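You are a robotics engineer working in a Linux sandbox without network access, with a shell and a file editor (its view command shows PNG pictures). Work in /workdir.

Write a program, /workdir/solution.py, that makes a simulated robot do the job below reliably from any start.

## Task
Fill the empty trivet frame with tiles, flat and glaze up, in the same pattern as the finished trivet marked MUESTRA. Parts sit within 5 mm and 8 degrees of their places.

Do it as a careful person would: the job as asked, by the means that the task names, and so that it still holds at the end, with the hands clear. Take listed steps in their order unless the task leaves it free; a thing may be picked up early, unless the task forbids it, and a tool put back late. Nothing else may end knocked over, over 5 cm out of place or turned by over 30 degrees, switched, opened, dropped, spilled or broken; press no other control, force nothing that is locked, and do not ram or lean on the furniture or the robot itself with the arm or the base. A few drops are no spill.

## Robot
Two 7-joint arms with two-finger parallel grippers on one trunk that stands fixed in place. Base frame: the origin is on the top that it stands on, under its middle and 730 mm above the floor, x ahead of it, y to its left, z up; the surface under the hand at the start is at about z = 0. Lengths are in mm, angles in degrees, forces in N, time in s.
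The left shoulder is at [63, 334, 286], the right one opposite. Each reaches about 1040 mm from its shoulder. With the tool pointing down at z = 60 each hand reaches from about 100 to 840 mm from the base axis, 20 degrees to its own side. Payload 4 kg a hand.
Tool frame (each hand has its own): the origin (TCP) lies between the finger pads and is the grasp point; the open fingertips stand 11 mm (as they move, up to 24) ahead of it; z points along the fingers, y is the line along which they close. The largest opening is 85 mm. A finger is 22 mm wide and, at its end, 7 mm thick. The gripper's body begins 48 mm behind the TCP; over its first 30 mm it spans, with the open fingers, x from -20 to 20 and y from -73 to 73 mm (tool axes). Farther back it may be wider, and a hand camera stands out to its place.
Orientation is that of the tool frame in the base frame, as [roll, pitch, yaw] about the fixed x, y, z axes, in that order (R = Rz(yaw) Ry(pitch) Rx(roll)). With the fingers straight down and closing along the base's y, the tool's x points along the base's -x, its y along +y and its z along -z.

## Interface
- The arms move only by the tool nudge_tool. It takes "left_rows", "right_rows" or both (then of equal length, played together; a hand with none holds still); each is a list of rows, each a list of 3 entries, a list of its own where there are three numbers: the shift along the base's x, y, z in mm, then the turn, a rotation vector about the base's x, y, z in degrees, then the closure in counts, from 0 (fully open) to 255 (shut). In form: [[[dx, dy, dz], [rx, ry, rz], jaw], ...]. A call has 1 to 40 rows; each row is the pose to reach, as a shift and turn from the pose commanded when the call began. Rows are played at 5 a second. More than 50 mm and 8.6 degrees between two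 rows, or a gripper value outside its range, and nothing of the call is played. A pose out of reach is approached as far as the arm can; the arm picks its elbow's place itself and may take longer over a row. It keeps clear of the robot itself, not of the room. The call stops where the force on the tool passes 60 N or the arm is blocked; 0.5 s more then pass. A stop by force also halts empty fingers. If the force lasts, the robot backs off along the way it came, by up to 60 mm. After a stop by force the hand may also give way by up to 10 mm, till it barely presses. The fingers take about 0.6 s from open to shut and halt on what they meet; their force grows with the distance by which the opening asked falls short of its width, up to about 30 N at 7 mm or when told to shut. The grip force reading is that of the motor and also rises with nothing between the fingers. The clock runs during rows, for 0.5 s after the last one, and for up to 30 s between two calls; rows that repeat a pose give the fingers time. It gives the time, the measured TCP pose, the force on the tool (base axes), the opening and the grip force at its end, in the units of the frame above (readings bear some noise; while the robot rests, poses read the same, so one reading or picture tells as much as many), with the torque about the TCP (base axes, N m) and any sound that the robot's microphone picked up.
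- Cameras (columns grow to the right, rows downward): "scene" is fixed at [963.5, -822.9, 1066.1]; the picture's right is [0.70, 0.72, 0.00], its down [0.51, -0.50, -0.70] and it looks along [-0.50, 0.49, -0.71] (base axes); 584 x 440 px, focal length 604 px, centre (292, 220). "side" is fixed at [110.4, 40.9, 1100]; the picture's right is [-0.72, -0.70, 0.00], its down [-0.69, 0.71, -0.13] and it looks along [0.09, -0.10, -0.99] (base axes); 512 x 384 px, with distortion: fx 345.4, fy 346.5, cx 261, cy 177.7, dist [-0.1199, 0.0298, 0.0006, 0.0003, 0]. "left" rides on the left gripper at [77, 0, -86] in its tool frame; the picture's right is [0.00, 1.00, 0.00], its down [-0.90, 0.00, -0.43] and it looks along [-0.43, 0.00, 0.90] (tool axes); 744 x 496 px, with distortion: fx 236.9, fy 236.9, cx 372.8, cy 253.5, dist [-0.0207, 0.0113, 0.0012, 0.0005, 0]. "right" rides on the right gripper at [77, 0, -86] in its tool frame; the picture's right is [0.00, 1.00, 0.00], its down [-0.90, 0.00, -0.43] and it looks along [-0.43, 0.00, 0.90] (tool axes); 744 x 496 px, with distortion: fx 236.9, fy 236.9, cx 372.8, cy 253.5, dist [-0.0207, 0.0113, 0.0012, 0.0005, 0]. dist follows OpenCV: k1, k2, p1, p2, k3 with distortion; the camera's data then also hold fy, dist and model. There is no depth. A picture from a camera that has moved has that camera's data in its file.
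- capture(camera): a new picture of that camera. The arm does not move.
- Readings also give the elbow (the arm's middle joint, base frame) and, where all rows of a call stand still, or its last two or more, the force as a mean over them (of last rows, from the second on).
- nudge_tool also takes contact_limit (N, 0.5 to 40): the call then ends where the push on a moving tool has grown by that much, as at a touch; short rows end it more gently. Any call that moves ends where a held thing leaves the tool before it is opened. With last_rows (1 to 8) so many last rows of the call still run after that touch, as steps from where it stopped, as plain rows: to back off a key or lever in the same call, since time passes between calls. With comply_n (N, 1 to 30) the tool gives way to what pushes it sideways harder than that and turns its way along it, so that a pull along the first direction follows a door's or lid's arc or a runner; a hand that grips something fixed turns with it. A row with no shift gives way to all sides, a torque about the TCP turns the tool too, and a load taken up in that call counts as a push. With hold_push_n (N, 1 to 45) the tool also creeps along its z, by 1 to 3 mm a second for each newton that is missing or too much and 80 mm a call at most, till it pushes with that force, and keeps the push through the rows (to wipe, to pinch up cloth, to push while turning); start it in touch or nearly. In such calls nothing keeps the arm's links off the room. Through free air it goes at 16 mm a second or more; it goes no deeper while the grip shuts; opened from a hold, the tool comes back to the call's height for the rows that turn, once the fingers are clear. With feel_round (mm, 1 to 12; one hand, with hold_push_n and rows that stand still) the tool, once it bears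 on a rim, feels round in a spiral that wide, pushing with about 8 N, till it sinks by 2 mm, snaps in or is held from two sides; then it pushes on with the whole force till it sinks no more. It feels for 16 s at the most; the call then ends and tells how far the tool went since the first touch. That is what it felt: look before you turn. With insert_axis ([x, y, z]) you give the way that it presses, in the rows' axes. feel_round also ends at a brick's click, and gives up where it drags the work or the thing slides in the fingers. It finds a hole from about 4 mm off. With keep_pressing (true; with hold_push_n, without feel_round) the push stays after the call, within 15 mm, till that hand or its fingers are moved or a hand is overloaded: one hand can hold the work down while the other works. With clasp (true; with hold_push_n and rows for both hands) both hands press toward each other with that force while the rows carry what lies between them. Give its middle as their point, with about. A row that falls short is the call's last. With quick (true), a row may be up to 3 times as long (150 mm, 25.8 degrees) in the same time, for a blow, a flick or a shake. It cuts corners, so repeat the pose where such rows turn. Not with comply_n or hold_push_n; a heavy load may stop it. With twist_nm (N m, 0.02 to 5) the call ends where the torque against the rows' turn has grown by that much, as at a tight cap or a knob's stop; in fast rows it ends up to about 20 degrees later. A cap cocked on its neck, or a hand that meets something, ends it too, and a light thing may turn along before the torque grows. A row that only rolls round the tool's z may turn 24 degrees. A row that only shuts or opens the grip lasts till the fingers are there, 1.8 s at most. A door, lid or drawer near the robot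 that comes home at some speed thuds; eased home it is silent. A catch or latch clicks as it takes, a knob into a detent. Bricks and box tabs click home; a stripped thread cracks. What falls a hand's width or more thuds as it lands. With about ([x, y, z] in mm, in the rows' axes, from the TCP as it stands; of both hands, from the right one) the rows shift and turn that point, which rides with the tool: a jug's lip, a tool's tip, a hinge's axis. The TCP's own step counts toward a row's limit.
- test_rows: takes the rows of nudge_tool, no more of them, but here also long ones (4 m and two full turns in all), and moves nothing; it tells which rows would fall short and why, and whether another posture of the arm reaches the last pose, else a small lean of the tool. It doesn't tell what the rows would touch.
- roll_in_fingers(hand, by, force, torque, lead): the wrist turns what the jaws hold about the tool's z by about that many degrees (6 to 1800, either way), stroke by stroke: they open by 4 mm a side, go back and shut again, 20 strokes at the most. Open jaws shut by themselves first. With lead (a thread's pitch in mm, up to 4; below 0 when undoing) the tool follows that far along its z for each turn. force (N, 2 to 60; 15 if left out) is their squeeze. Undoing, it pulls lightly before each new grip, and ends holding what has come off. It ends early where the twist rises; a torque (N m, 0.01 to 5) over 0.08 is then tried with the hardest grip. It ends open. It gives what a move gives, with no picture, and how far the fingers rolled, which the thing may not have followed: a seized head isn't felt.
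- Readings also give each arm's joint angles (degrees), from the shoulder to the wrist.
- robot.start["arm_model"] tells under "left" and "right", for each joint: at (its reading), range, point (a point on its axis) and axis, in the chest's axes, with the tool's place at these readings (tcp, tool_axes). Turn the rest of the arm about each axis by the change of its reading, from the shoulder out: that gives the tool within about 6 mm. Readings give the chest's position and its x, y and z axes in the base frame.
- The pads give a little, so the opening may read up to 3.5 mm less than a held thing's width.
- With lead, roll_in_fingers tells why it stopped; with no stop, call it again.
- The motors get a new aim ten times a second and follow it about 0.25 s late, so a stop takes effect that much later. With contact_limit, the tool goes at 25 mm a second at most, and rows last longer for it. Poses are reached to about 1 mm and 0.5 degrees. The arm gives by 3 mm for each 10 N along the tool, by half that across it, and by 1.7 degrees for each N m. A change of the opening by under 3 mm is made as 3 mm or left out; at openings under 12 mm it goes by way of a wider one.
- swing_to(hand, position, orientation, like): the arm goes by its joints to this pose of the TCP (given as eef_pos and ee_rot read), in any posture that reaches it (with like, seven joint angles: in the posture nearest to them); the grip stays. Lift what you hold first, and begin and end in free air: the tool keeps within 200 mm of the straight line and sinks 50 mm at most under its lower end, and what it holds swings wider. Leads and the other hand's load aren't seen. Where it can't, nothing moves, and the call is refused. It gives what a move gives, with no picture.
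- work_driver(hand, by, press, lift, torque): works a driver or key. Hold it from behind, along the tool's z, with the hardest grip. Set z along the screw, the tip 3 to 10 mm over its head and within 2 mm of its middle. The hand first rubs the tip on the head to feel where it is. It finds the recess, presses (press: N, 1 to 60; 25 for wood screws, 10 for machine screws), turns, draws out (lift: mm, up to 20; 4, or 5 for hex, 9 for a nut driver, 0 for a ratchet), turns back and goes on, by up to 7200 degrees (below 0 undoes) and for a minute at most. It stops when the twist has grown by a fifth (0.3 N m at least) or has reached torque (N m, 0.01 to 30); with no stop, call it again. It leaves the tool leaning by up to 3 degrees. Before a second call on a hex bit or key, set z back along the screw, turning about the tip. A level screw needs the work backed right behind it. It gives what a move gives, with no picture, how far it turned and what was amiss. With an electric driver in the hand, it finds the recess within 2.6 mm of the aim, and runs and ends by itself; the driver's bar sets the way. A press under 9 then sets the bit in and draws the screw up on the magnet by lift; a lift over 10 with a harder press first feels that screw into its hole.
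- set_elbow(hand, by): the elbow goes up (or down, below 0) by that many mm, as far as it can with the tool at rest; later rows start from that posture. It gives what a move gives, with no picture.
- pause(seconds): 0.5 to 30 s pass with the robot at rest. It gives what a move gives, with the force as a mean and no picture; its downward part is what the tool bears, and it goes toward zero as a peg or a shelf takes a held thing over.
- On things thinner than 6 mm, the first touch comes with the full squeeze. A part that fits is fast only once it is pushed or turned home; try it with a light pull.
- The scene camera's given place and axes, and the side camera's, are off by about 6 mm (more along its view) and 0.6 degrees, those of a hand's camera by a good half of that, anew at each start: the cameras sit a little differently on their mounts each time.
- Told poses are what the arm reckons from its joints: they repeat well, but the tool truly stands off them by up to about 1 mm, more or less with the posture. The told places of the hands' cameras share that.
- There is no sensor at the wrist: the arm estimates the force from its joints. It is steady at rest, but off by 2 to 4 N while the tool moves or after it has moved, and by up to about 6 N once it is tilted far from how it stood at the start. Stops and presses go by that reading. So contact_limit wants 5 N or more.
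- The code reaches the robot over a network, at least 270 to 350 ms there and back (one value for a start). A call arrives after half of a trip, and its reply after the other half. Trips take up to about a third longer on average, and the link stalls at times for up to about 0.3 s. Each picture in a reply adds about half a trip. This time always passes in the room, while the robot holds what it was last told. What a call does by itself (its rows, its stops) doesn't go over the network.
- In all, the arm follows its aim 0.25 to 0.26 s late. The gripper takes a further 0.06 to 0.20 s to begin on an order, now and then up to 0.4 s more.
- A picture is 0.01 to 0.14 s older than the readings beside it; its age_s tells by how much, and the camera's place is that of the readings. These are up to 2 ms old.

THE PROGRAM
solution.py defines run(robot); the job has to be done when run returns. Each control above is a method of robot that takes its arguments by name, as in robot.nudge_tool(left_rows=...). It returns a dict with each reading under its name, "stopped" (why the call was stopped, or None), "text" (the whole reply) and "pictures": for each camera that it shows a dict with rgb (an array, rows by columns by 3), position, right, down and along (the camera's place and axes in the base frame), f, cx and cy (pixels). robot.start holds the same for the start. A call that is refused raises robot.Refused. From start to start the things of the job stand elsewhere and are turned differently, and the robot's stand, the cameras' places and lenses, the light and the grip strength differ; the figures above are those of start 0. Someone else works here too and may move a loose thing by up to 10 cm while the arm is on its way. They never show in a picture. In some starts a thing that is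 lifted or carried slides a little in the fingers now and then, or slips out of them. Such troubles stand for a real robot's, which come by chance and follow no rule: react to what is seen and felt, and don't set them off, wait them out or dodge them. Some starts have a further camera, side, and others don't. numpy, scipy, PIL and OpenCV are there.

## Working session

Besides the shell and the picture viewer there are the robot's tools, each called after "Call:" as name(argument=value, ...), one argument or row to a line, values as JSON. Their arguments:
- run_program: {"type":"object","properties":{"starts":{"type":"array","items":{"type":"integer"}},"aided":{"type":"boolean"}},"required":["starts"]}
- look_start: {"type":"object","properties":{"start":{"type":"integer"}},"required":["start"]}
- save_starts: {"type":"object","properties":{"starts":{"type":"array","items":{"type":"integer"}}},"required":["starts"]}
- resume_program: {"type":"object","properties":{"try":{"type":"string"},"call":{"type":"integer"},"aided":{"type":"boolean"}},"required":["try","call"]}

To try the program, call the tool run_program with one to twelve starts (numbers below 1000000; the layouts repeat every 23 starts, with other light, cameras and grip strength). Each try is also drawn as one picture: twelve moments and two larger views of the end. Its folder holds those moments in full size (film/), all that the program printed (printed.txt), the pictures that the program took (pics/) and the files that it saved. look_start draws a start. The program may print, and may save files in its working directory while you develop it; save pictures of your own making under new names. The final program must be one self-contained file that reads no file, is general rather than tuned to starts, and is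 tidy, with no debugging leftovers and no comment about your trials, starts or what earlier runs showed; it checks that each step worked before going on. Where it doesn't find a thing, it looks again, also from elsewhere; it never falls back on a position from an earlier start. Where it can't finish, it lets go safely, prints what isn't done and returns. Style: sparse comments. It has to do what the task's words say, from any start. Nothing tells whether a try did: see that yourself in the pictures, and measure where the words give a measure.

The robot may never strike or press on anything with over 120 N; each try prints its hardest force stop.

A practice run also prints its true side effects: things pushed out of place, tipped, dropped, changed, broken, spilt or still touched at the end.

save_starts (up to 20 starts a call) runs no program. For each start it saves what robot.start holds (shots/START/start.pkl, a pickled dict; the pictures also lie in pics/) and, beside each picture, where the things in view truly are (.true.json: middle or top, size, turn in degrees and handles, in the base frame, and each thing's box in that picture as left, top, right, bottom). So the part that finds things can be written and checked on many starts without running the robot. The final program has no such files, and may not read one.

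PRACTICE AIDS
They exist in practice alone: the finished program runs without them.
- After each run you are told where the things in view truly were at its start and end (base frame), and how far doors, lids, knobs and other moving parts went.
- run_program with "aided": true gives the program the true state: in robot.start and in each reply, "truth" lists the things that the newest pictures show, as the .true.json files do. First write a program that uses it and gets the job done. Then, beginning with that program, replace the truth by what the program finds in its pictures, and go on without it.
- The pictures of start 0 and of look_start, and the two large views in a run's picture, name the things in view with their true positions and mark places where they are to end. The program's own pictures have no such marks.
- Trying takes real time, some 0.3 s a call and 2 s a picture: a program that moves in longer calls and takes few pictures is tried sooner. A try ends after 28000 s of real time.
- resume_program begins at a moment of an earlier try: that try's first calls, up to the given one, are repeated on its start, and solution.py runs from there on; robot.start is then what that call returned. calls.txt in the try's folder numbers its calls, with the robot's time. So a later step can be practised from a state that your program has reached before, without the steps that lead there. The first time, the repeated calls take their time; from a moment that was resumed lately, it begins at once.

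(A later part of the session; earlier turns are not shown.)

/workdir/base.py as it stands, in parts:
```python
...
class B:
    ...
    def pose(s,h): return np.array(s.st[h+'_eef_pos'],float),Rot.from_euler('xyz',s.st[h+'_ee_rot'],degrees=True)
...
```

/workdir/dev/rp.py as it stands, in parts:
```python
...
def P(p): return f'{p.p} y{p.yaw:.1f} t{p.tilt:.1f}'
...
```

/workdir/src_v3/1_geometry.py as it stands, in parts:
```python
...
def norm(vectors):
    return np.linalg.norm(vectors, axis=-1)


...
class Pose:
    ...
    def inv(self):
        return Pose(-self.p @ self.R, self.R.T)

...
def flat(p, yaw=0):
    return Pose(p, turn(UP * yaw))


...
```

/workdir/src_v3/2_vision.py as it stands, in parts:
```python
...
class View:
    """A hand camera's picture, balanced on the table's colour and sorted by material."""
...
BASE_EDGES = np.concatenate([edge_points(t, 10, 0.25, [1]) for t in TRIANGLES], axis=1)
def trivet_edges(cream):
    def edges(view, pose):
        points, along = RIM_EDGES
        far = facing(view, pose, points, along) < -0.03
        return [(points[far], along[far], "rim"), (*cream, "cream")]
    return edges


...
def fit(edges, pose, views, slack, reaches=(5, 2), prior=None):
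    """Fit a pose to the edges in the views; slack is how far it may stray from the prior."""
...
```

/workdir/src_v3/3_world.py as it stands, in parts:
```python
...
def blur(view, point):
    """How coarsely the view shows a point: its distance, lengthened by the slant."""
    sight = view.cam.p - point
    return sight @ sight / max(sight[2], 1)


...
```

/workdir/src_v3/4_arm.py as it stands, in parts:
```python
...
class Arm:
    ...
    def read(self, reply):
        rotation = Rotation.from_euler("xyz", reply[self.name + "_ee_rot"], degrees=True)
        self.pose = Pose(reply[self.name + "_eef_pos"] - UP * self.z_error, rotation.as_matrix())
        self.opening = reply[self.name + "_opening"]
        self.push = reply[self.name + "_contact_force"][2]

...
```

```bash
cd /workdir && cat > dev/score.py <<'E'
import sys,numpy as np
def wrap(a,p): return (a+p/2)%p-p/2
for line in sys.stdin:
    name,*v=line.split(); v=np.array(v,float).reshape(13,3); F=v[0]; out=[]; used=set()
    for t,c in zip(v[1:],'gygygygybbbb'):
        a0,r,off,per={'g':(22.5,40.65,0,180),'y':(67.5,40.65,0,180),'b':(45,75.11,45,90)}[c]
        o=[]
        for q in range(4):
            a=F[2]+a0+90*q; p=F[:2]+r*np.array([np.cos(np.radians(a)),np.sin(np.radians(a))])
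            o.append((np.linalg.norm(t[:2]-p),abs(wrap(t[2]-a-off,per)),q))
        out.append(min(o)[:2]); used.add((c,min(o)[2]))
    print(name,len(used),'slots, worst %.1f mm %.1f deg'%tuple(np.max(out,0)))
E
python3 dev/score.py <<'E'
7000 238 -251 -93 199 -265 21 275 -268 155 252 -291 -70 257 -214 -116 224 -211 -71 200 -233 155 278 -237 -159 220 -287 -115 186 -194 -93 289 -308 178 182 -302 -3 295 -200 177
7001 276 -252 -84 314 -232 -151 314 -264 164 238 -272 -151 237 -241 -16 257 -216 119 289 -213 74 296 -290 119 265 -291 -107 217 -205 96 228 -312 96 336 -301 96 325 -193 -174
7002 231 -244 100 267 -222 32 192 -235 168 195 -267 33 222 -282 -103 209 -209 123 271 -253 -12 253 -280 122 242 -204 -103 169 -201 9 294 -288 -80 188 -306 -80 276 -182 -80
7003 286 -226 -90 247 -241 -157 303 -189 -112 302 -265 -67 249 -209 -22 326 -210 -157 324 -241 -22 271 -187 112 269 -263 -113 232 -280 179 233 -171 0 341 -172 180 340 -280 -90
7004 280 -195 -90 241 -211 23 318 -211 -22 320 -179 -157 265 -232 -113 265 -156 -67 243 -179 157 296 -234 -67 297 -159 69 226 -141 -90 226 -249 -90 334 -141 180 334 -249 -90
7005 225 -132 -1 240 -172 -69 263 -149 -24 210 -93 111 241 -95 -115 185 -147 21 188 -115 -24 265 -118 22 209 -168 -115 170 -185 179 280 -79 89 172 -78 179 278 -188 -91
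7006 273 -210 -94 287 -250 -72 310 -229 -27 259 -170 107 236 -191 -26 313 -196 -159 290 -173 64 235 -223 -161 255 -246 -117 223 -152 87 216 -260 176 330 -159 177 324 -267 -93
7007 296 -264 -98 337 -254 -166 330 -285 149 286 -224 104 261 -243 -31 255 -274 -166 275 -299 60 306 -305 -76 317 -230 -121 235 -310 -98 251 -203 82 357 -219 81 341 -326 -99
7008 266 -191 173 226 -202 17 301 -211 -30 307 -180 -164 246 -227 -120 277 -232 106 232 -171 -30 255 -150 106 286 -156 -118 205 -238 -7 326 -145 83 219 -132 83 313 -251 83
7009 277 -261 -90 261 -222 -67 292 -225 -112 317 -245 -156 239 -245 -22 293 -300 -67 315 -277 -22 239 -278 24 262 -298 69 223 -208 91 224 -316 -89 331 -207 1 332 -315 -89
7010 270 -255 -89 309 -239 24 308 -270 -21 232 -272 24 257 -292 -111 255 -217 -66 286 -218 69 287 -294 -66 233 -240 159 215 -203 -88 218 -311 -88 323 -200 91 326 -307 92
7011 231 -90 82 272 -80 -166 265 -111 -30 190 -100 15 210 -125 -120 221 -49 104 197 -69 -31 241 -131 104 252 -56 -121 169 -136 172 292 -45 172 186 -29 -99 276 -152 81
E
```

```text
7000 12 slots, worst 2.1 mm 1.5 deg
7001 12 slots, worst 2.4 mm 0.5 deg
7002 12 slots, worst 2.2 mm 1.0 deg
7003 12 slots, worst 2.5 mm 1.0 deg
7004 12 slots, worst 2.5 mm 1.5 deg
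7005 12 slots, worst 2.4 mm 1.5 deg
7006 12 slots, worst 1.8 mm 2.5 deg
7007 12 slots, worst 2.0 mm 1.0 deg
7008 12 slots, worst 2.0 mm 1.5 deg
7009 12 slots, worst 2.5 mm 1.5 deg
7010 12 slots, worst 2.1 mm 1.0 deg
7011 12 slots, worst 2.2 mm 1.0 deg
```

View /workdir/runs/037_start7007/film.png

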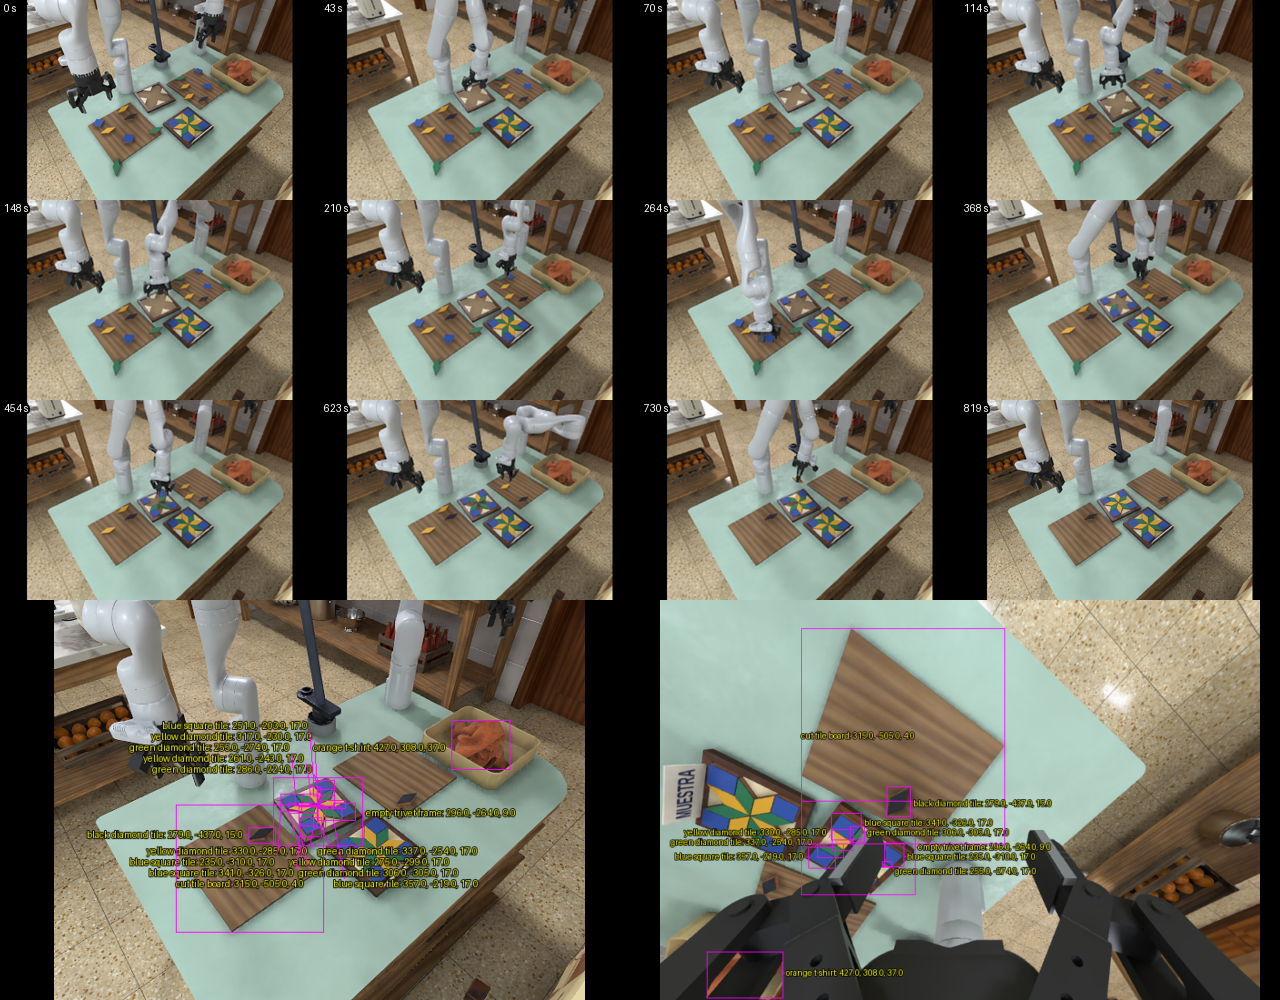

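```bash
cd /workdir && cat > /tmp/t.py <<'E'
exec(open('dev/rp.py').read())
d='runs/037_start7011'
files=sorted([f for f in glob.glob(d+'/pics/*.png') if '/000_' not in f],key=lambda f:int(f.split('/')[-1].split('_')[0]))
F=flat([227,-86,0],-7); last=None
mount=Pose([77,0,-86],np.array([[0,1,0],[-.9026,0,-.4305],[-.4305,0,.9026]]).T)
for f in files:
    j=json.load(open(f[:-3]+'json')); j['rgb']=cv2.imread(f)[...,::-1]
    cam=Pose(j['position'],np.transpose([j[k] for k in('right','down','along')]))
    v=View(j,cam@mount.inv(),60,mount)
    if blur(v,F.p)>350: continue
    r=fit(trivet_edges(BASE_EDGES),F,[v],(20,20,.3,.1,.1,10),(12,5,2))
    if r.seen>40 and r.support>.5:
        if last is None or norm(r.pose.p-last)>1.5: print(f.split('/')[-1],P(r.pose),r.seen,round(r.support,2), '(prev',globals().get('pf'),')'); last=r.pose.p
        pf=f.split('/')[-1]
print(j.keys())
E
python3 /tmp/t.py | head -70; head -5 runs/037_start7011/calls.txt | cut -c1-200
```

```text
011_right.png [228.4 -85.5   6.4] y-6.3 t0.2 126 0.97 (prev None )
020_right.png [228.6 -87.2   6.6] y-6.3 t0.2 110 0.95 (prev 011_right.png )
024_right.png [227.9 -85.6   6.9] y-6.3 t0.3 118 0.96 (prev 020_right.png )
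028_right.png [226.3 -85.8   7. ] y-6.3 t0.2 121 0.98 (prev 024_right.png )
031_right.png [226.2 -87.6   6.9] y-6.3 t0.1 121 0.98 (prev 028_right.png )
037_right.png [227.5 -85.1   5.2] y-6.2 t0.2 136 0.96 (prev 031_right.png )
057_left.png [226.3 -88.2  -3.3] y-6.4 t0.3 129 1.0 (prev 037_right.png )
066_left.png [226.3 -86.3  -3.4] y-6.4 t0.3 123 0.97 (prev 057_left.png )
069_left.png [226.6 -87.9  -3.7] y-6.4 t0.4 122 0.97 (prev 066_left.png )
073_left.png [228.2 -87.9  -3.5] y-6.4 t0.4 121 0.96 (prev 069_left.png )
076_left.png [228.5 -86.   -3.5] y-6.4 t0.3 113 0.96 (prev 073_left.png )
081_left.png [228.4 -89.5  -3.1] y-6.3 t0.2 136 1.0 (prev 076_left.png )
093_left.png [226.5 -87.6  -3.1] y-6.4 t0.3 59 0.9 (prev 081_left.png )
118_left.png [229.1 -87.7  -3.4] y-6.4 t0.3 69 0.83 (prev 107_left.png )
144_left.png [226.2 -88.5  -3.1] y-6.3 t0.3 53 0.79 (prev 131_left.png )
186_right.png [227.  -86.3   6. ] y-6.8 t0.7 57 0.56 (prev 154_left.png )
192_right.png [224.8 -89.1   0.5] y-5.7 t0.1 48 0.56 (prev 186_right.png )
198_right.png [226.9 -86.    6.5] y-6.3 t0.4 95 0.94 (prev 192_right.png )
209_right.png [226.9 -84.5   1.8] y-6.1 t0.2 65 0.52 (prev 198_right.png )
219_right.png [227.5 -85.4   5.8] y-6.2 t0.4 113 0.88 (prev 213_right.png )
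265_right.png [228.6 -88.2   6.3] y-6.8 t0.7 69 0.7 (prev 242_right.png )
282_left.png [224.5 -88.6  -0.1] y-6.3 t0.3 112 0.87 (prev 265_right.png )
294_left.png [225.6 -87.3  -1.1] y-6.3 t0.2 41 0.93 (prev 282_left.png )
302_left.png [229.1 -88.6  -1.9] y-6.1 t0.3 46 0.91 (prev 296_left.png )
330_left.png [227.  -87.3  -2.2] y-6.4 t0.4 49 1.0 (prev 302_left.png )
333_left.png [227.7 -88.2  -3.5] y-6.4 t0.4 108 0.88 (prev 330_left.png )
379_right.png [225.9 -86.5   7.1] y-6.3 t0.1 104 0.88 (prev 344_left.png )
401_right.png [228.4 -86.6   1.1] y-6.3 t0.1 64 0.55 (prev 390_right.png )
410_right.png [230.9 -91.1   3.6] y-8.4 t0.3 112 0.7 (prev 401_right.png )
418_right.png [231.4 -89.5   5.7] y-8.2 t0.5 117 0.85 (prev 410_right.png )
510_left.png [232.2 -91.4  -3.5] y-8.3 t0.4 120 0.88 (prev 461_right.png )
523_left.png [228.8 -91.8  -3.4] y-8.3 t0.3 134 1.0 (prev 520_left.png )
dict_keys(['position', 'right', 'down', 'along', 'f', 'cx', 'cy', 'fy', 'dist', 'model', 'age_s', 'rgb'])
1 8.8 s swing_to
2 16.8 s swing_to
3 21.4 s nudge_tool
4 21.7 s capture
5 25.1 s nudge_tool
```

```bash
cd /workdir && ls runs/037_start7011/pics/*.png | awk -F/ '{print $NF}' | sort -n | awk -F_ '$1>=385 && $1<=425' | tr '\n' ' '; python3 - <<'E'
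import cv2,glob,numpy as np
fs=sorted(f for f in glob.glob('runs/037_start7011/pics/*.png') if 390<=int(f.split('/')[-1].split('_')[0])<=420)[:6]
ims=[]
for f in fs:
    im=cv2.resize(cv2.imread(f),(558,372)); cv2.putText(im,f.split('/')[-1],(5,18),0,.6,(0,255,255),2); ims.append(im)
ims+=[ims[0]*0]*(-len(ims)%2)
cv2.imwrite('v/b7011.png',np.vstack([np.hstack(ims[i:i+2]) for i in range(0,len(ims),2)]))
E
```

```text
390_right.png 392_right.png 398_right.png 401_right.png 410_right.png 418_right.png 420_right.png 
```

View /workdir/v/b7011.png

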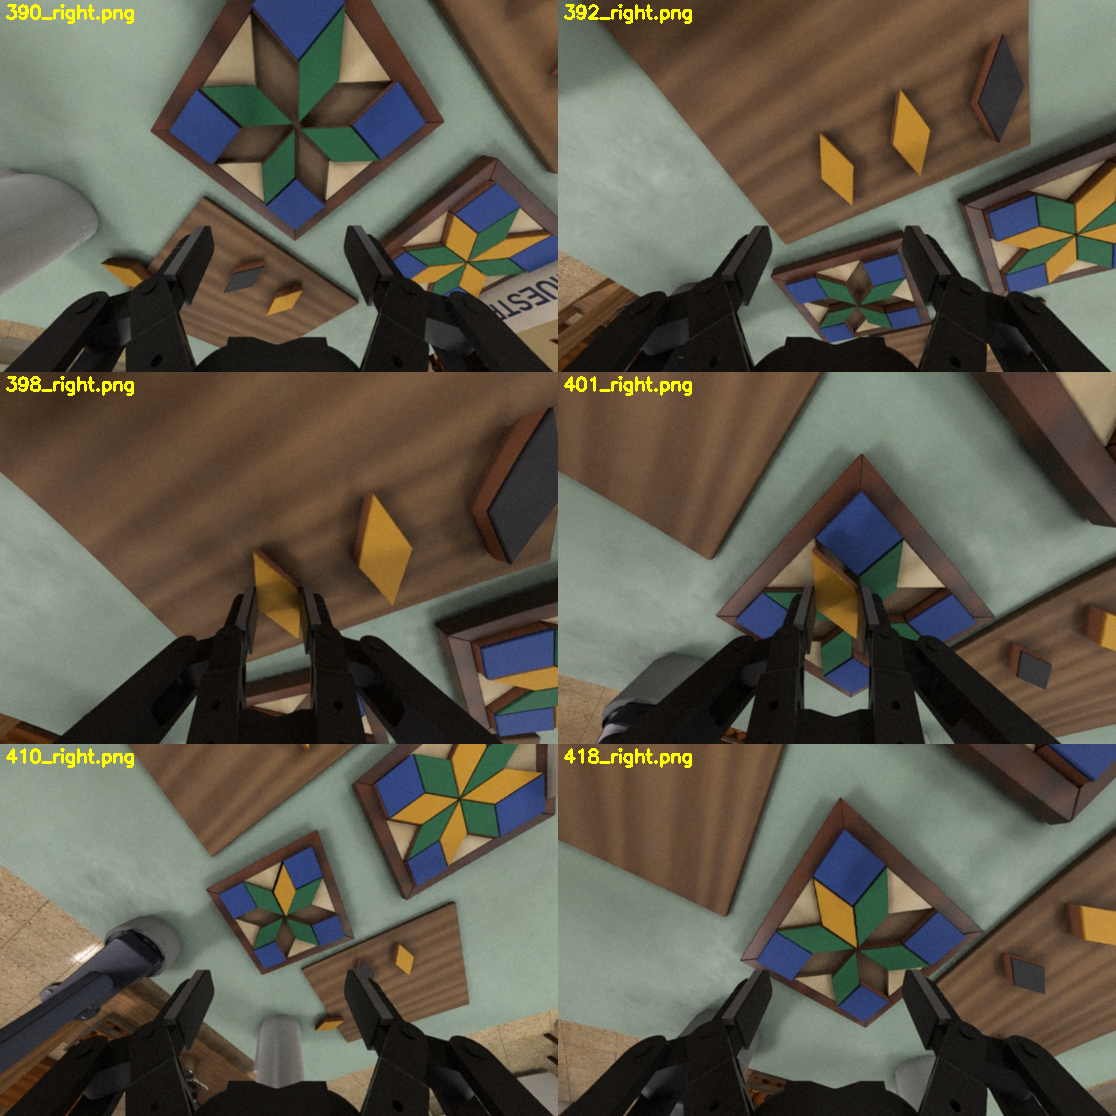

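Call:
run_program(
  starts=[7012,7013,7014,7015,7016,7017,7018,7019,7020,7021,7022],
)

```text
start 7012: the program ran to its end; ended at 799 s after 470 calls; force stops 0; side effects: none; picture: runs/038_start7012/film.png
truly, at the start (base frame, mm): empty trivet frame middle [268.0, -12.0, 9.0], turned 87.0 degrees; green diamond tile middle [165.0, 181.0, 12.0], turned -69.0 degrees; yellow diamond tile middle [351.0, -187.0, 15.0], turned -89.0 degrees; green diamond tile middle [346.0, -274.0, 15.0], turned -24.0 degrees; yellow diamond tile middle [351.0, 197.0, 15.0], turned -95.0 degrees; green diamond tile middle [315.0, 315.0, 15.0], turned -88.0 degrees; yellow diamond tile middle [207.0, -166.0, 15.0], turned 113.0 degrees; green diamond tile middle [320.0, -393.0, 13.0], turned -125.0 degrees; yellow diamond tile middle [279.0, 197.0, 15.0], turned -97.0 degrees; blue square tile middle [246.0, 408.0, 13.0], turned -133.0 degrees; blue square tile middle [428.0, 278.0, 15.0], turned -180.0 degrees; blue square tile middle [252.0, -276.0, 15.0], turned -98.0 degrees; blue square tile middle [460.0, -337.0, 14.0], turned 153.0 degrees; finished trivet middle [475.0, 21.0, 28.0], turned -90.0 degrees; cut tile board middle [315.0, -255.0, 4.0], turned -90.0 degrees; black diamond tile middle [423.0, 197.0, 15.0], turned -97.0 degrees
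truly, at the end (base frame, mm): empty trivet frame middle [169.0, -3.0, 9.0], turned 88.0 degrees; green diamond tile middle [183.0, -43.0, 17.0], turned -70.0 degrees; yellow diamond tile middle [205.0, -21.0, 17.0], turned -24.0 degrees; green diamond tile middle [209.0, 11.0, 17.0], turned 21.0 degrees; yellow diamond tile middle [187.0, 33.0, 17.0], turned -115.0 degrees; green diamond tile middle [154.0, 37.0, 17.0], turned -69.0 degrees; yellow diamond tile middle [152.0, -40.0, 17.0], turned 65.0 degrees; green diamond tile middle [131.0, -16.0, 17.0], turned 20.0 degrees; yellow diamond tile middle [132.0, 14.0, 17.0], turned 156.0 degrees; blue square tile middle [112.0, -55.0, 17.0], turned 88.0 degrees; blue square tile middle [225.0, 48.0, 17.0], turned 87.0 degrees; blue square tile middle [220.0, -59.0, 17.0], turned -92.0 degrees; blue square tile middle [117.0, 53.0, 17.0], turned -93.0 degrees; orange t-shirt middle [427.0, 558.0, 37.0], its own corners (two of the hem, then the upper outer ends) [[359.0, 556.0, 8.0], [415.0, 560.0, 8.0], [460.0, 463.0, 7.0], [372.0, 635.0, 7.0]], the middle of its top edge [530.0, 547.0, 8.0], 21% lying open; small wash basket middle [430.0, 548.0, 33.0], turned -90.0 degrees; star tile board middle [315.0, 265.0, 4.0], turned -90.0 degrees
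Trying again: the views of the frame disagree
Done: all tiles lie flat in the sample's pattern.

start 7013: the program ran to its end; ended at 815 s after 446 calls; force stops 0; side effects: none; picture: runs/038_start7013/film.png
truly, at the start (base frame, mm): empty trivet frame middle [280.0, -237.0, 9.0], turned -92.0 degrees; green diamond tile middle [221.0, -72.0, 15.0], turned 88.0 degrees; yellow diamond tile middle [420.0, -642.0, 13.0], turned -110.0 degrees; green diamond tile middle [390.0, -449.0, 15.0], turned -63.0 degrees; yellow diamond tile middle [351.0, -53.0, 15.0], turned -95.0 degrees; green diamond tile middle [330.0, 100.0, 15.0], turned 162.0 degrees; yellow diamond tile middle [79.0, -561.0, 7.0], turned -123.0 degrees; green diamond tile middle [304.0, -601.0, 15.0], turned 175.0 degrees; yellow diamond tile middle [279.0, -53.0, 15.0], turned -97.0 degrees; blue square tile middle [223.0, 117.0, 15.0], turned -129.0 degrees; blue square tile middle [420.0, 89.0, 15.0], turned -59.0 degrees; blue square tile middle [253.0, -534.0, 15.0], turned -60.0 degrees; blue square tile middle [411.0, -554.0, 15.0], turned -87.0 degrees; black diamond tile middle [423.0, -53.0, 15.0], turned -97.0 degrees; star tile board middle [315.0, 15.0, 4.0], turned -90.0 degrees; cut tile board middle [318.0, -507.0, 4.0], turned -88.0 degrees
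truly, at the end (base frame, mm): empty trivet frame middle [224.0, -259.0, 9.0], turned -91.0 degrees; green diamond tile middle [209.0, -220.0, 17.0], turned 111.0 degrees; yellow diamond tile middle [260.0, -276.0, 17.0], turned -23.0 degrees; green diamond tile middle [263.0, -245.0, 17.0], turned 22.0 degrees; yellow diamond tile middle [208.0, -295.0, 17.0], turned -114.0 degrees; green diamond tile middle [185.0, -274.0, 17.0], turned -159.0 degrees; yellow diamond tile middle [186.0, -244.0, 17.0], turned -23.0 degrees; green diamond tile middle [238.0, -299.0, 17.0], turned -69.0 degrees; yellow diamond tile middle [240.0, -223.0, 17.0], turned -114.0 degrees; blue square tile middle [171.0, -205.0, 17.0], turned 179.0 degrees; blue square tile middle [276.0, -315.0, 17.0], turned -91.0 degrees; blue square tile middle [279.0, -206.0, 17.0], turned -1.0 degrees; blue square tile middle [170.0, -312.0, 17.0], turned -1.0 degrees; cut tile board middle [318.0, -507.0, 4.0], turned -88.0 degrees; black diamond tile middle [280.0, -440.0, 15.0], turned -95.0 degrees; orange t-shirt middle [427.0, 308.0, 37.0], its own corners (two of the hem, then the upper outer ends) [[359.0, 306.0, 8.0], [415.0, 310.0, 8.0], [459.0, 213.0, 7.0], [372.0, 385.0, 7.0]], the middle of its top edge [530.0, 297.0, 8.0], 21% lying open
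Trying again: the views of the frame disagree
Done: all tiles lie flat in the sample's pattern.

start 7014: the program ran to its end; ended at 698 s after 399 calls; force stops 0; side effects: none; picture: runs/038_start7014/film.png
truly, at the start (base frame, mm): empty trivet frame middle [244.0, -197.0, 9.0], turned 10.0 degrees; green diamond tile middle [303.0, 75.0, 15.0], turned -173.0 degrees; yellow diamond tile middle [337.0, -574.0, 15.0], turned -98.0 degrees; green diamond tile middle [427.0, -582.0, 15.0], turned 35.0 degrees; yellow diamond tile middle [351.0, -8.0, 15.0], turned -96.0 degrees; green diamond tile middle [303.0, 158.0, 15.0], turned -24.0 degrees; yellow diamond tile middle [214.0, -595.0, 13.0], turned 70.0 degrees; green diamond tile middle [443.0, -413.0, 15.0], turned -173.0 degrees; yellow diamond tile middle [285.0, -30.0, 15.0], turned -103.0 degrees; blue square tile middle [225.0, 113.0, 15.0], turned -87.0 degrees; blue square tile middle [212.0, 7.0, 15.0], turned -74.0 degrees; blue square tile middle [195.0, -447.0, 15.0], turned -179.0 degrees; blue square tile middle [462.0, -499.0, 14.0], turned -123.0 degrees; black diamond tile middle [423.0, -9.0, 15.0], turned -98.0 degrees; cut tile board middle [315.0, -455.0, 4.0], turned -90.0 degrees; finished trivet middle [489.0, -207.0, 28.0], turned -93.0 degrees
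truly, at the end (base frame, mm): empty trivet frame middle [244.0, -197.0, 9.0], turned 11.0 degrees; green diamond tile middle [279.0, -174.0, 17.0], turned -147.0 degrees; yellow diamond tile middle [283.0, -204.0, 17.0], turned -11.0 degrees; green diamond tile middle [266.0, -233.0, 17.0], turned 123.0 degrees; yellow diamond tile middle [203.0, -188.0, 17.0], turned -12.0 degrees; green diamond tile middle [222.0, -162.0, 17.0], turned -57.0 degrees; yellow diamond tile middle [253.0, -157.0, 17.0], turned 78.0 degrees; green diamond tile middle [209.0, -219.0, 17.0], turned -146.0 degrees; yellow diamond tile middle [235.0, -236.0, 17.0], turned -103.0 degrees; blue square tile middle [201.0, -260.0, 17.0], turned -79.0 degrees; blue square tile middle [181.0, -154.0, 17.0], turned -80.0 degrees; blue square tile middle [307.0, -240.0, 17.0], turned -170.0 degrees; blue square tile middle [287.0, -134.0, 17.0], turned -79.0 degrees; cut tile board middle [315.0, -455.0, 4.0], turned -90.0 degrees; black diamond tile middle [279.0, -387.0, 15.0], turned -96.0 degrees; orange t-shirt middle [427.0, 358.0, 37.0], its own corners (two of the hem, then the upper outer ends) [[359.0, 356.0, 8.0], [415.0, 360.0, 8.0], [459.0, 263.0, 7.0], [372.0, 435.0, 7.0]], the middle of its top edge [530.0, 347.0, 8.0], 21% lying open
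Done: all tiles lie flat in the sample's pattern.

start 7015: the program ran to its end; ended at 700 s after 410 calls; force stops 0; side effects: none; picture: runs/038_start7015/film.png
truly, at the start (base frame, mm): empty trivet frame middle [252.0, -96.0, 9.0], turned -92.0 degrees; green diamond tile middle [203.0, 79.0, 15.0], turned -86.0 degrees; yellow diamond tile middle [338.0, -257.0, 15.0], turned 75.0 degrees; green diamond tile middle [425.0, -307.0, 15.0], turned -22.0 degrees; yellow diamond tile middle [347.0, 90.0, 15.0], turned -90.0 degrees; green diamond tile middle [340.0, 170.0, 15.0], turned -171.0 degrees; yellow diamond tile middle [207.0, -287.0, 15.0], turned -83.0 degrees; green diamond tile middle [422.0, -496.0, 11.0], turned -164.0 degrees; yellow diamond tile middle [275.0, 85.0, 15.0], turned -92.0 degrees; blue square tile middle [226.0, 163.0, 15.0], turned 124.0 degrees; blue square tile middle [363.0, 236.0, 15.0], turned 71.0 degrees; blue square tile middle [180.0, -421.0, 15.0], turned 32.0 degrees; blue square tile middle [351.0, -408.0, 15.0], turned -6.0 degrees; finished trivet middle [517.0, -113.0, 28.0], turned -93.0 degrees; black diamond tile middle [419.0, 96.0, 15.0], turned -93.0 degrees; cut tile board middle [315.0, -355.0, 4.0], turned -90.0 degrees
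truly, at the end (base frame, mm): empty trivet frame middle [252.0, -96.0, 9.0], turned -92.0 degrees; green diamond tile middle [213.0, -111.0, 17.0], turned -158.0 degrees; yellow diamond tile middle [235.0, -133.0, 17.0], turned 66.0 degrees; green diamond tile middle [291.0, -82.0, 17.0], turned 21.0 degrees; yellow diamond tile middle [215.0, -79.0, 17.0], turned -24.0 degrees; green diamond tile middle [238.0, -57.0, 17.0], turned -69.0 degrees; yellow diamond tile middle [289.0, -113.0, 17.0], turned -23.0 degrees; green diamond tile middle [267.0, -135.0, 17.0], turned -69.0 degrees; yellow diamond tile middle [269.0, -58.0, 17.0], turned -113.0 degrees; blue square tile middle [199.0, -40.0, 17.0], turned 88.0 degrees; blue square tile middle [196.0, -149.0, 17.0], turned 88.0 degrees; blue square tile middle [307.0, -44.0, 17.0], turned 89.0 degrees; blue square tile middle [304.0, -151.0, 17.0], turned -2.0 degrees; orange t-shirt middle [427.0, 458.0, 37.0], its own corners (two of the hem, then the upper outer ends) [[359.0, 456.0, 8.0], [415.0, 460.0, 8.0], [459.0, 363.0, 7.0], [372.0, 535.0, 7.0]], the middle of its top edge [530.0, 447.0, 8.0], 21% lying open; small wash basket middle [430.0, 448.0, 33.0], turned -90.0 degrees; cut tile board middle [315.0, -355.0, 4.0], turned -90.0 degrees
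Trying again: the tile has slid in the fingers
Trying again: the tile slipped out of the fingers
Trying again: the fingers did not close on the tile's flanks
Done: all tiles lie flat in the sample's pattern.

start 7016: the program ran to its end; ended at 701 s after 416 calls; force stops 0; side effects: none; picture: runs/038_start7016/film.png
truly, at the start (base frame, mm): empty trivet frame middle [270.0, -148.0, 9.0], turned -90.0 degrees; green diamond tile middle [223.0, 34.0, 15.0], turned -91.0 degrees; yellow diamond tile middle [351.0, -337.0, 15.0], turned -89.0 degrees; green diamond tile middle [458.0, -338.0, 14.0], turned -138.0 degrees; yellow diamond tile middle [367.0, 31.0, 15.0], turned -96.0 degrees; green diamond tile middle [362.0, 125.0, 15.0], turned 102.0 degrees; yellow diamond tile middle [234.0, -463.0, 15.0], turned 143.0 degrees; green diamond tile middle [427.0, -444.0, 15.0], turned -13.0 degrees; yellow diamond tile middle [295.0, 32.0, 15.0], turned -98.0 degrees; blue square tile middle [241.0, 151.0, 15.0], turned -88.0 degrees; blue square tile middle [454.0, 206.0, 15.0], turned -111.0 degrees; blue square tile middle [84.0, -454.0, 7.0], turned -2.0 degrees; blue square tile middle [445.0, -530.0, 15.0], turned 99.0 degrees; finished trivet middle [484.0, -158.0, 28.0], turned -90.0 degrees; black diamond tile middle [439.0, 29.0, 15.0], turned -98.0 degrees; cut tile board middle [315.0, -405.0, 4.0], turned -90.0 degrees
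truly, at the end (base frame, mm): empty trivet frame middle [270.0, -148.0, 9.0], turned -90.0 degrees; green diamond tile middle [231.0, -163.0, 17.0], turned -158.0 degrees; yellow diamond tile middle [307.0, -163.0, 17.0], turned -22.0 degrees; green diamond tile middle [286.0, -186.0, 17.0], turned -68.0 degrees; yellow diamond tile middle [254.0, -185.0, 17.0], turned -113.0 degrees; green diamond tile middle [254.0, -109.0, 17.0], turned 112.0 degrees; yellow diamond tile middle [232.0, -131.0, 17.0], turned 157.0 degrees; green diamond tile middle [309.0, -132.0, 17.0], turned 23.0 degrees; yellow diamond tile middle [286.0, -111.0, 17.0], turned -112.0 degrees; blue square tile middle [216.0, -202.0, 17.0], turned -90.0 degrees; blue square tile middle [324.0, -94.0, 17.0], turned -90.0 degrees; blue square tile middle [216.0, -93.0, 17.0], turned 90.0 degrees; blue square tile middle [324.0, -202.0, 17.0], turned -180.0 degrees; cut tile board middle [315.0, -405.0, 4.0], turned -90.0 degrees; orange t-shirt middle [427.0, 408.0, 37.0], its own corners (two of the hem, then the upper outer ends) [[359.0, 406.0, 8.0], [415.0, 410.0, 8.0], [459.0, 313.0, 7.0], [372.0, 485.0, 7.0]], the middle of its top edge [530.0, 397.0, 8.0], 21% lying open; black diamond tile middle [279.0, -337.0, 15.0], turned -96.0 degrees
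Trying again: the fingers have no room over a tile
Done: all tiles lie flat in the sample's pattern.

start 7017: the program ran to its end; ended at 664 s after 388 calls; force stops 0; side effects: none; picture: runs/038_start7017/film.png
truly, at the start (base frame, mm): empty trivet frame middle [258.0, -195.0, 9.0], turned -103.0 degrees; green diamond tile middle [224.0, 19.0, 15.0], turned -163.0 degrees; yellow diamond tile middle [351.0, -387.0, 15.0], turned -89.0 degrees; green diamond tile middle [423.0, -387.0, 15.0], turned -99.0 degrees; yellow diamond tile middle [351.0, -3.0, 15.0], turned -95.0 degrees; green diamond tile middle [330.0, 142.0, 15.0], turned 71.0 degrees; yellow diamond tile middle [176.0, -589.0, 14.0], turned -131.0 degrees; green diamond tile middle [442.0, -566.0, 15.0], turned -171.0 degrees; yellow diamond tile middle [460.0, 168.0, 14.0], turned -145.0 degrees; blue square tile middle [243.0, 161.0, 15.0], turned 97.0 degrees; blue square tile middle [402.0, 85.0, 15.0], turned 84.0 degrees; blue square tile middle [253.0, -570.0, 15.0], turned 14.0 degrees; blue square tile middle [368.0, -498.0, 15.0], turned -42.0 degrees; black diamond tile middle [423.0, -3.0, 15.0], turned -97.0 degrees; cut tile board middle [315.0, -455.0, 4.0], turned -90.0 degrees; black diamond tile middle [279.0, -387.0, 15.0], turned -96.0 degrees
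truly, at the end (base frame, mm): empty trivet frame middle [258.0, -195.0, 9.0], turned -103.0 degrees; green diamond tile middle [300.0, -189.0, 17.0], turned -171.0 degrees; yellow diamond tile middle [291.0, -218.0, 17.0], turned -36.0 degrees; green diamond tile middle [218.0, -201.0, 17.0], turned 10.0 degrees; yellow diamond tile middle [234.0, -227.0, 17.0], turned -125.0 degrees; green diamond tile middle [251.0, -153.0, 17.0], turned 99.0 degrees; yellow diamond tile middle [283.0, -162.0, 17.0], turned -125.0 degrees; green diamond tile middle [264.0, -236.0, 17.0], turned -80.0 degrees; yellow diamond tile middle [225.0, -170.0, 17.0], turned 145.0 degrees; blue square tile middle [193.0, -235.0, 17.0], turned 77.0 degrees; blue square tile middle [298.0, -259.0, 17.0], turned 77.0 degrees; blue square tile middle [218.0, -130.0, 17.0], turned 166.0 degrees; blue square tile middle [323.0, -155.0, 17.0], turned -13.0 degrees; cut tile board middle [315.0, -455.0, 4.0], turned -90.0 degrees; black diamond tile middle [279.0, -387.0, 15.0], turned -96.0 degrees; orange t-shirt middle [427.0, 358.0, 37.0], its own corners (two of the hem, then the upper outer ends) [[359.0, 356.0, 8.0], [415.0, 360.0, 8.0], [459.0, 263.0, 7.0], [372.0, 435.0, 7.0]], the middle of its top edge [530.0, 347.0, 8.0], 21% lying open
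Done: all tiles lie flat in the sample's pattern.

start 7018: the program ran to its end; ended at 602 s after 342 calls; force stops 0; side effects: none; picture: runs/038_start7018/film.png
truly, at the start (base frame, mm): empty trivet frame middle [288.0, -199.0, 9.0], turned -85.0 degrees; green diamond tile middle [186.0, 15.0, 15.0], turned 2.0 degrees; yellow diamond tile middle [348.0, -459.0, 15.0], turned -83.0 degrees; green diamond tile middle [429.0, -445.0, 15.0], turned 70.0 degrees; yellow diamond tile middle [351.0, -3.0, 15.0], turned -95.0 degrees; green diamond tile middle [304.0, 136.0, 15.0], turned -159.0 degrees; yellow diamond tile middle [240.0, -480.0, 15.0], turned -22.0 degrees; green diamond tile middle [320.0, -578.0, 15.0], turned 179.0 degrees; yellow diamond tile middle [267.0, -9.0, 15.0], turned 69.0 degrees; blue square tile middle [215.0, 132.0, 15.0], turned -133.0 degrees; blue square tile middle [450.0, 121.0, 15.0], turned -90.0 degrees; blue square tile middle [83.0, -504.0, 7.0], turned -68.0 degrees; blue square tile middle [421.0, -556.0, 15.0], turned -46.0 degrees; black diamond tile middle [423.0, -3.0, 15.0], turned -97.0 degrees; finished trivet middle [499.0, -180.0, 28.0], turned -91.0 degrees; cut tile board middle [328.0, -459.0, 4.0], turned -87.0 degrees
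truly, at the end (base frame, mm): empty trivet frame middle [288.0, -199.0, 9.0], turned -85.0 degrees; green diamond tile middle [250.0, -218.0, 17.0], turned 28.0 degrees; yellow diamond tile middle [327.0, -212.0, 17.0], turned -17.0 degrees; green diamond tile middle [307.0, -237.0, 17.0], turned 117.0 degrees; yellow diamond tile middle [301.0, -161.0, 17.0], turned -108.0 degrees; green diamond tile middle [269.0, -162.0, 17.0], turned 117.0 degrees; yellow diamond tile middle [250.0, -187.0, 17.0], turned -16.0 degrees; green diamond tile middle [325.0, -180.0, 17.0], turned -152.0 degrees; yellow diamond tile middle [275.0, -237.0, 17.0], turned 71.0 degrees; blue square tile middle [229.0, -150.0, 17.0], turned -175.0 degrees; blue square tile middle [238.0, -257.0, 17.0], turned -176.0 degrees; blue square tile middle [337.0, -141.0, 17.0], turned 95.0 degrees; blue square tile middle [346.0, -249.0, 17.0], turned 5.0 degrees; cut tile board middle [328.0, -459.0, 4.0], turned -87.0 degrees; black diamond tile middle [289.0, -393.0, 15.0], turned -94.0 degrees; orange t-shirt middle [427.0, 358.0, 37.0], its own corners (two of the hem, then the upper outer ends) [[359.0, 356.0, 8.0], [415.0, 360.0, 8.0], [459.0, 263.0, 7.0], [372.0, 435.0, 7.0]], the middle of its top edge [530.0, 347.0, 8.0], 21% lying open
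Done: all tiles lie flat in the sample's pattern.

start 7019: the program ran to its end; ended at 638 s after 359 calls; force stops 0; side effects: none; picture: runs/038_start7019/film.png
truly, at the start (base frame, mm): empty trivet frame middle [281.0, -248.0, 9.0], turned -89.0 degrees; green diamond tile middle [207.0, -3.0, 15.0], turned -90.0 degrees; yellow diamond tile middle [348.0, -449.0, 15.0], turned -72.0 degrees; green diamond tile middle [446.0, -378.0, 13.0], turned 16.0 degrees; yellow diamond tile middle [351.0, -3.0, 15.0], turned -95.0 degrees; green diamond tile middle [336.0, 147.0, 15.0], turned -34.0 degrees; yellow diamond tile middle [149.0, -577.0, 7.0], turned 88.0 degrees; green diamond tile middle [328.0, -576.0, 15.0], turned 9.0 degrees; yellow diamond tile middle [292.0, -44.0, 15.0], turned 85.0 degrees; blue square tile middle [244.0, 157.0, 15.0], turned 91.0 degrees; blue square tile middle [423.0, 139.0, 15.0], turned -63.0 degrees; blue square tile middle [215.0, -470.0, 15.0], turned 42.0 degrees; blue square tile middle [418.0, -566.0, 15.0], turned 74.0 degrees; black diamond tile middle [423.0, -3.0, 15.0], turned -97.0 degrees; star tile board middle [315.0, 65.0, 4.0], turned -90.0 degrees; finished trivet middle [492.0, -176.0, 28.0], turned -92.0 degrees
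truly, at the end (base frame, mm): empty trivet frame middle [280.0, -248.0, 9.0], turned -89.0 degrees; green diamond tile middle [264.0, -210.0, 17.0], turned -67.0 degrees; yellow diamond tile middle [317.0, -263.0, 17.0], turned -21.0 degrees; green diamond tile middle [242.0, -265.0, 17.0], turned 24.0 degrees; yellow diamond tile middle [243.0, -233.0, 17.0], turned -21.0 degrees; green diamond tile middle [297.0, -287.0, 17.0], turned -66.0 degrees; yellow diamond tile middle [295.0, -211.0, 17.0], turned -111.0 degrees; green diamond tile middle [320.0, -231.0, 17.0], turned 24.0 degrees; yellow diamond tile middle [266.0, -286.0, 17.0], turned 69.0 degrees; blue square tile middle [225.0, -195.0, 17.0], turned 91.0 degrees; blue square tile middle [228.0, -303.0, 17.0], turned -89.0 degrees; blue square tile middle [333.0, -193.0, 17.0], turned 91.0 degrees; blue square tile middle [336.0, -301.0, 17.0], turned 92.0 degrees; black diamond tile middle [280.0, -470.0, 15.0], turned -79.0 degrees; cut tile board middle [334.0, -524.0, 4.0], turned -73.0 degrees; orange t-shirt middle [427.0, 358.0, 37.0], its own corners (two of the hem, then the upper outer ends) [[359.0, 356.0, 8.0], [415.0, 360.0, 8.0], [459.0, 263.0, 7.0], [372.0, 435.0, 7.0]], the middle of its top edge [530.0, 347.0, 8.0], 21% lying open
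Trying again: the fingers did not close on the tile's flanks
Done: all tiles lie flat in the sample's pattern.

start 7020: the program ran to its end; ended at 549 s after 339 calls; force stops 0; side effects: none; picture: runs/038_start7020/film.png
truly, at the start (base frame, mm): empty trivet frame middle [276.0, -136.0, 9.0], turned -95.0 degrees; green diamond tile middle [192.0, 29.0, 15.0], turned 17.0 degrees; yellow diamond tile middle [338.0, -341.0, 15.0], turned -88.0 degrees; green diamond tile middle [434.0, -383.0, 15.0], turned 123.0 degrees; yellow diamond tile middle [351.0, 47.0, 15.0], turned -95.0 degrees; green diamond tile middle [329.0, 157.0, 15.0], turned -115.0 degrees; yellow diamond tile middle [216.0, -543.0, 15.0], turned 8.0 degrees; green diamond tile middle [335.0, -532.0, 15.0], turned -76.0 degrees; yellow diamond tile middle [279.0, 47.0, 15.0], turned -97.0 degrees; blue square tile middle [256.0, 165.0, 15.0], turned -161.0 degrees; blue square tile middle [428.0, 130.0, 15.0], turned -34.0 degrees; blue square tile middle [223.0, -443.0, 15.0], turned -33.0 degrees; blue square tile middle [405.0, -481.0, 15.0], turned -91.0 degrees; black diamond tile middle [423.0, 47.0, 15.0], turned -97.0 degrees; cut tile board middle [315.0, -427.0, 4.0], turned -92.0 degrees; finished trivet middle [520.0, -132.0, 28.0], turned -84.0 degrees
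truly, at the end (base frame, mm): empty trivet frame middle [276.0, -136.0, 9.0], turned -95.0 degrees; green diamond tile middle [236.0, -147.0, 17.0], turned 17.0 degrees; yellow diamond tile middle [313.0, -154.0, 17.0], turned -28.0 degrees; green diamond tile middle [288.0, -176.0, 17.0], turned 107.0 degrees; yellow diamond tile middle [256.0, -171.0, 17.0], turned -117.0 degrees; green diamond tile middle [317.0, -124.0, 17.0], turned -163.0 degrees; yellow diamond tile middle [240.0, -116.0, 17.0], turned 153.0 degrees; green diamond tile middle [265.0, -96.0, 17.0], turned -73.0 degrees; yellow diamond tile middle [296.0, -101.0, 17.0], turned -117.0 degrees; blue square tile middle [217.0, -185.0, 17.0], turned 175.0 degrees; blue square tile middle [334.0, -87.0, 17.0], turned -96.0 degrees; blue square tile middle [228.0, -77.0, 17.0], turned 84.0 degrees; blue square tile middle [324.0, -195.0, 17.0], turned -95.0 degrees; cut tile board middle [315.0, -427.0, 4.0], turned -92.0 degrees; black diamond tile middle [282.0, -358.0, 15.0], turned -99.0 degrees; orange t-shirt middle [426.0, 408.0, 37.0], its own corners (two of the hem, then the upper outer ends) [[359.0, 406.0, 8.0], [415.0, 410.0, 8.0], [459.0, 313.0, 7.0], [372.0, 485.0, 7.0]], the middle of its top edge [530.0, 397.0, 8.0], 21% lying open
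Done: all tiles lie flat in the sample's pattern.

start 7021: the program ran to its end; ended at 812 s after 476 calls; force stops 0; side effects: none; picture: runs/038_start7021/film.png
truly, at the start (base frame, mm): empty trivet frame middle [282.0, -5.0, 9.0], turned -90.0 degrees; green diamond tile middle [217.0, 155.0, 15.0], turned 97.0 degrees; yellow diamond tile middle [433.0, -278.0, 15.0], turned -33.0 degrees; green diamond tile middle [377.0, -174.0, 15.0], turned -60.0 degrees; yellow diamond tile middle [358.0, 188.0, 15.0], turned -96.0 degrees; green diamond tile middle [330.0, 289.0, 15.0], turned 17.0 degrees; yellow diamond tile middle [170.0, -388.0, 13.0], turned -169.0 degrees; green diamond tile middle [288.0, -289.0, 15.0], turned -170.0 degrees; yellow diamond tile middle [286.0, 190.0, 15.0], turned -98.0 degrees; blue square tile middle [239.0, 359.0, 15.0], turned 1.0 degrees; blue square tile middle [424.0, 343.0, 15.0], turned 149.0 degrees; blue square tile middle [164.0, -274.0, 13.0], turned -37.0 degrees; blue square tile middle [380.0, -384.0, 14.0], turned 24.0 degrees; finished trivet middle [504.0, 12.0, 28.0], turned -92.0 degrees; black diamond tile middle [430.0, 187.0, 15.0], turned -98.0 degrees; cut tile board middle [312.0, -250.0, 4.0], turned -89.0 degrees
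truly, at the end (base frame, mm): empty trivet frame middle [282.0, -5.0, 9.0], turned -90.0 degrees; green diamond tile middle [322.0, 10.0, 17.0], turned 23.0 degrees; yellow diamond tile middle [319.0, -23.0, 17.0], turned -23.0 degrees; green diamond tile middle [297.0, -45.0, 17.0], turned -68.0 degrees; yellow diamond tile middle [266.0, -43.0, 17.0], turned -114.0 degrees; green diamond tile middle [267.0, 34.0, 17.0], turned -68.0 degrees; yellow diamond tile middle [245.0, 11.0, 17.0], turned -24.0 degrees; green diamond tile middle [243.0, -21.0, 17.0], turned -158.0 degrees; yellow diamond tile middle [299.0, 32.0, 17.0], turned -112.0 degrees; blue square tile middle [228.0, 49.0, 17.0], turned -1.0 degrees; blue square tile middle [337.0, 48.0, 17.0], turned 90.0 degrees; blue square tile middle [228.0, -59.0, 17.0], turned -91.0 degrees; blue square tile middle [336.0, -59.0, 17.0], turned 90.0 degrees; orange t-shirt middle [427.0, 558.0, 37.0], its own corners (two of the hem, then the upper outer ends) [[359.0, 556.0, 8.0], [415.0, 560.0, 8.0], [460.0, 463.0, 7.0], [372.0, 635.0, 7.0]], the middle of its top edge [530.0, 547.0, 8.0], 21% lying open; small wash basket middle [430.0, 548.0, 33.0], turned -90.0 degrees; star tile board middle [323.0, 257.0, 4.0], turned -91.0 degrees
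Trying again: the tile slipped out of the fingers
Trying again: the tile slipped out of the fingers
Done: all tiles lie flat in the sample's pattern.

start 7022: the program ran to its end; ended at 724 s after 411 calls; force stops 0; side effects: none; picture: runs/038_start7022/film.png
truly, at the start (base frame, mm): empty trivet frame middle [231.0, -190.0, 9.0], turned -80.0 degrees; green diamond tile middle [170.0, 14.0, 13.0], turned 98.0 degrees; yellow diamond tile middle [351.0, -387.0, 15.0], turned -89.0 degrees; green diamond tile middle [432.0, -333.0, 15.0], turned 178.0 degrees; yellow diamond tile middle [351.0, -3.0, 15.0], turned -95.0 degrees; green diamond tile middle [363.0, 159.0, 15.0], turned 78.0 degrees; yellow diamond tile middle [190.0, -572.0, 15.0], turned 142.0 degrees; green diamond tile middle [304.0, -464.0, 15.0], turned 8.0 degrees; yellow diamond tile middle [248.0, 15.0, 15.0], turned 21.0 degrees; blue square tile middle [254.0, 107.0, 15.0], turned -43.0 degrees; blue square tile middle [437.0, 102.0, 15.0], turned -15.0 degrees; blue square tile middle [122.0, -477.0, 7.0], turned 150.0 degrees; blue square tile middle [334.0, -591.0, 14.0], turned -142.0 degrees; cut tile board middle [315.0, -455.0, 4.0], turned -90.0 degrees; black diamond tile middle [279.0, -387.0, 15.0], turned -96.0 degrees; finished trivet middle [490.0, -185.0, 28.0], turned -94.0 degrees
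truly, at the end (base frame, mm): empty trivet frame middle [230.0, -190.0, 9.0], turned -80.0 degrees; green diamond tile middle [253.0, -226.0, 17.0], turned 123.0 degrees; yellow diamond tile middle [270.0, -200.0, 17.0], turned -12.0 degrees; green diamond tile middle [266.0, -168.0, 17.0], turned -148.0 degrees; yellow diamond tile middle [221.0, -230.0, 17.0], turned -103.0 degrees; green diamond tile middle [194.0, -212.0, 17.0], turned 32.0 degrees; yellow diamond tile middle [241.0, -151.0, 17.0], turned -103.0 degrees; green diamond tile middle [209.0, -154.0, 17.0], turned 122.0 degrees; yellow diamond tile middle [191.0, -181.0, 17.0], turned -12.0 degrees; blue square tile middle [168.0, -146.0, 17.0], turned -80.0 degrees; blue square tile middle [186.0, -252.0, 17.0], turned -80.0 degrees; blue square tile middle [293.0, -234.0, 17.0], turned -170.0 degrees; blue square tile middle [275.0, -128.0, 17.0], turned -80.0 degrees; cut tile board middle [315.0, -455.0, 4.0], turned -90.0 degrees; black diamond tile middle [279.0, -387.0, 15.0], turned -96.0 degrees; orange t-shirt middle [427.0, 358.0, 37.0], its own corners (two of the hem, then the upper outer ends) [[359.0, 356.0, 8.0], [415.0, 360.0, 8.0], [459.0, 263.0, 7.0], [372.0, 435.0, 7.0]], the middle of its top edge [530.0, 347.0, 8.0], 21% lying open
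Trying again: a tile does not lie as it seemed to
Done: all tiles lie flat in the sample's pattern.
```

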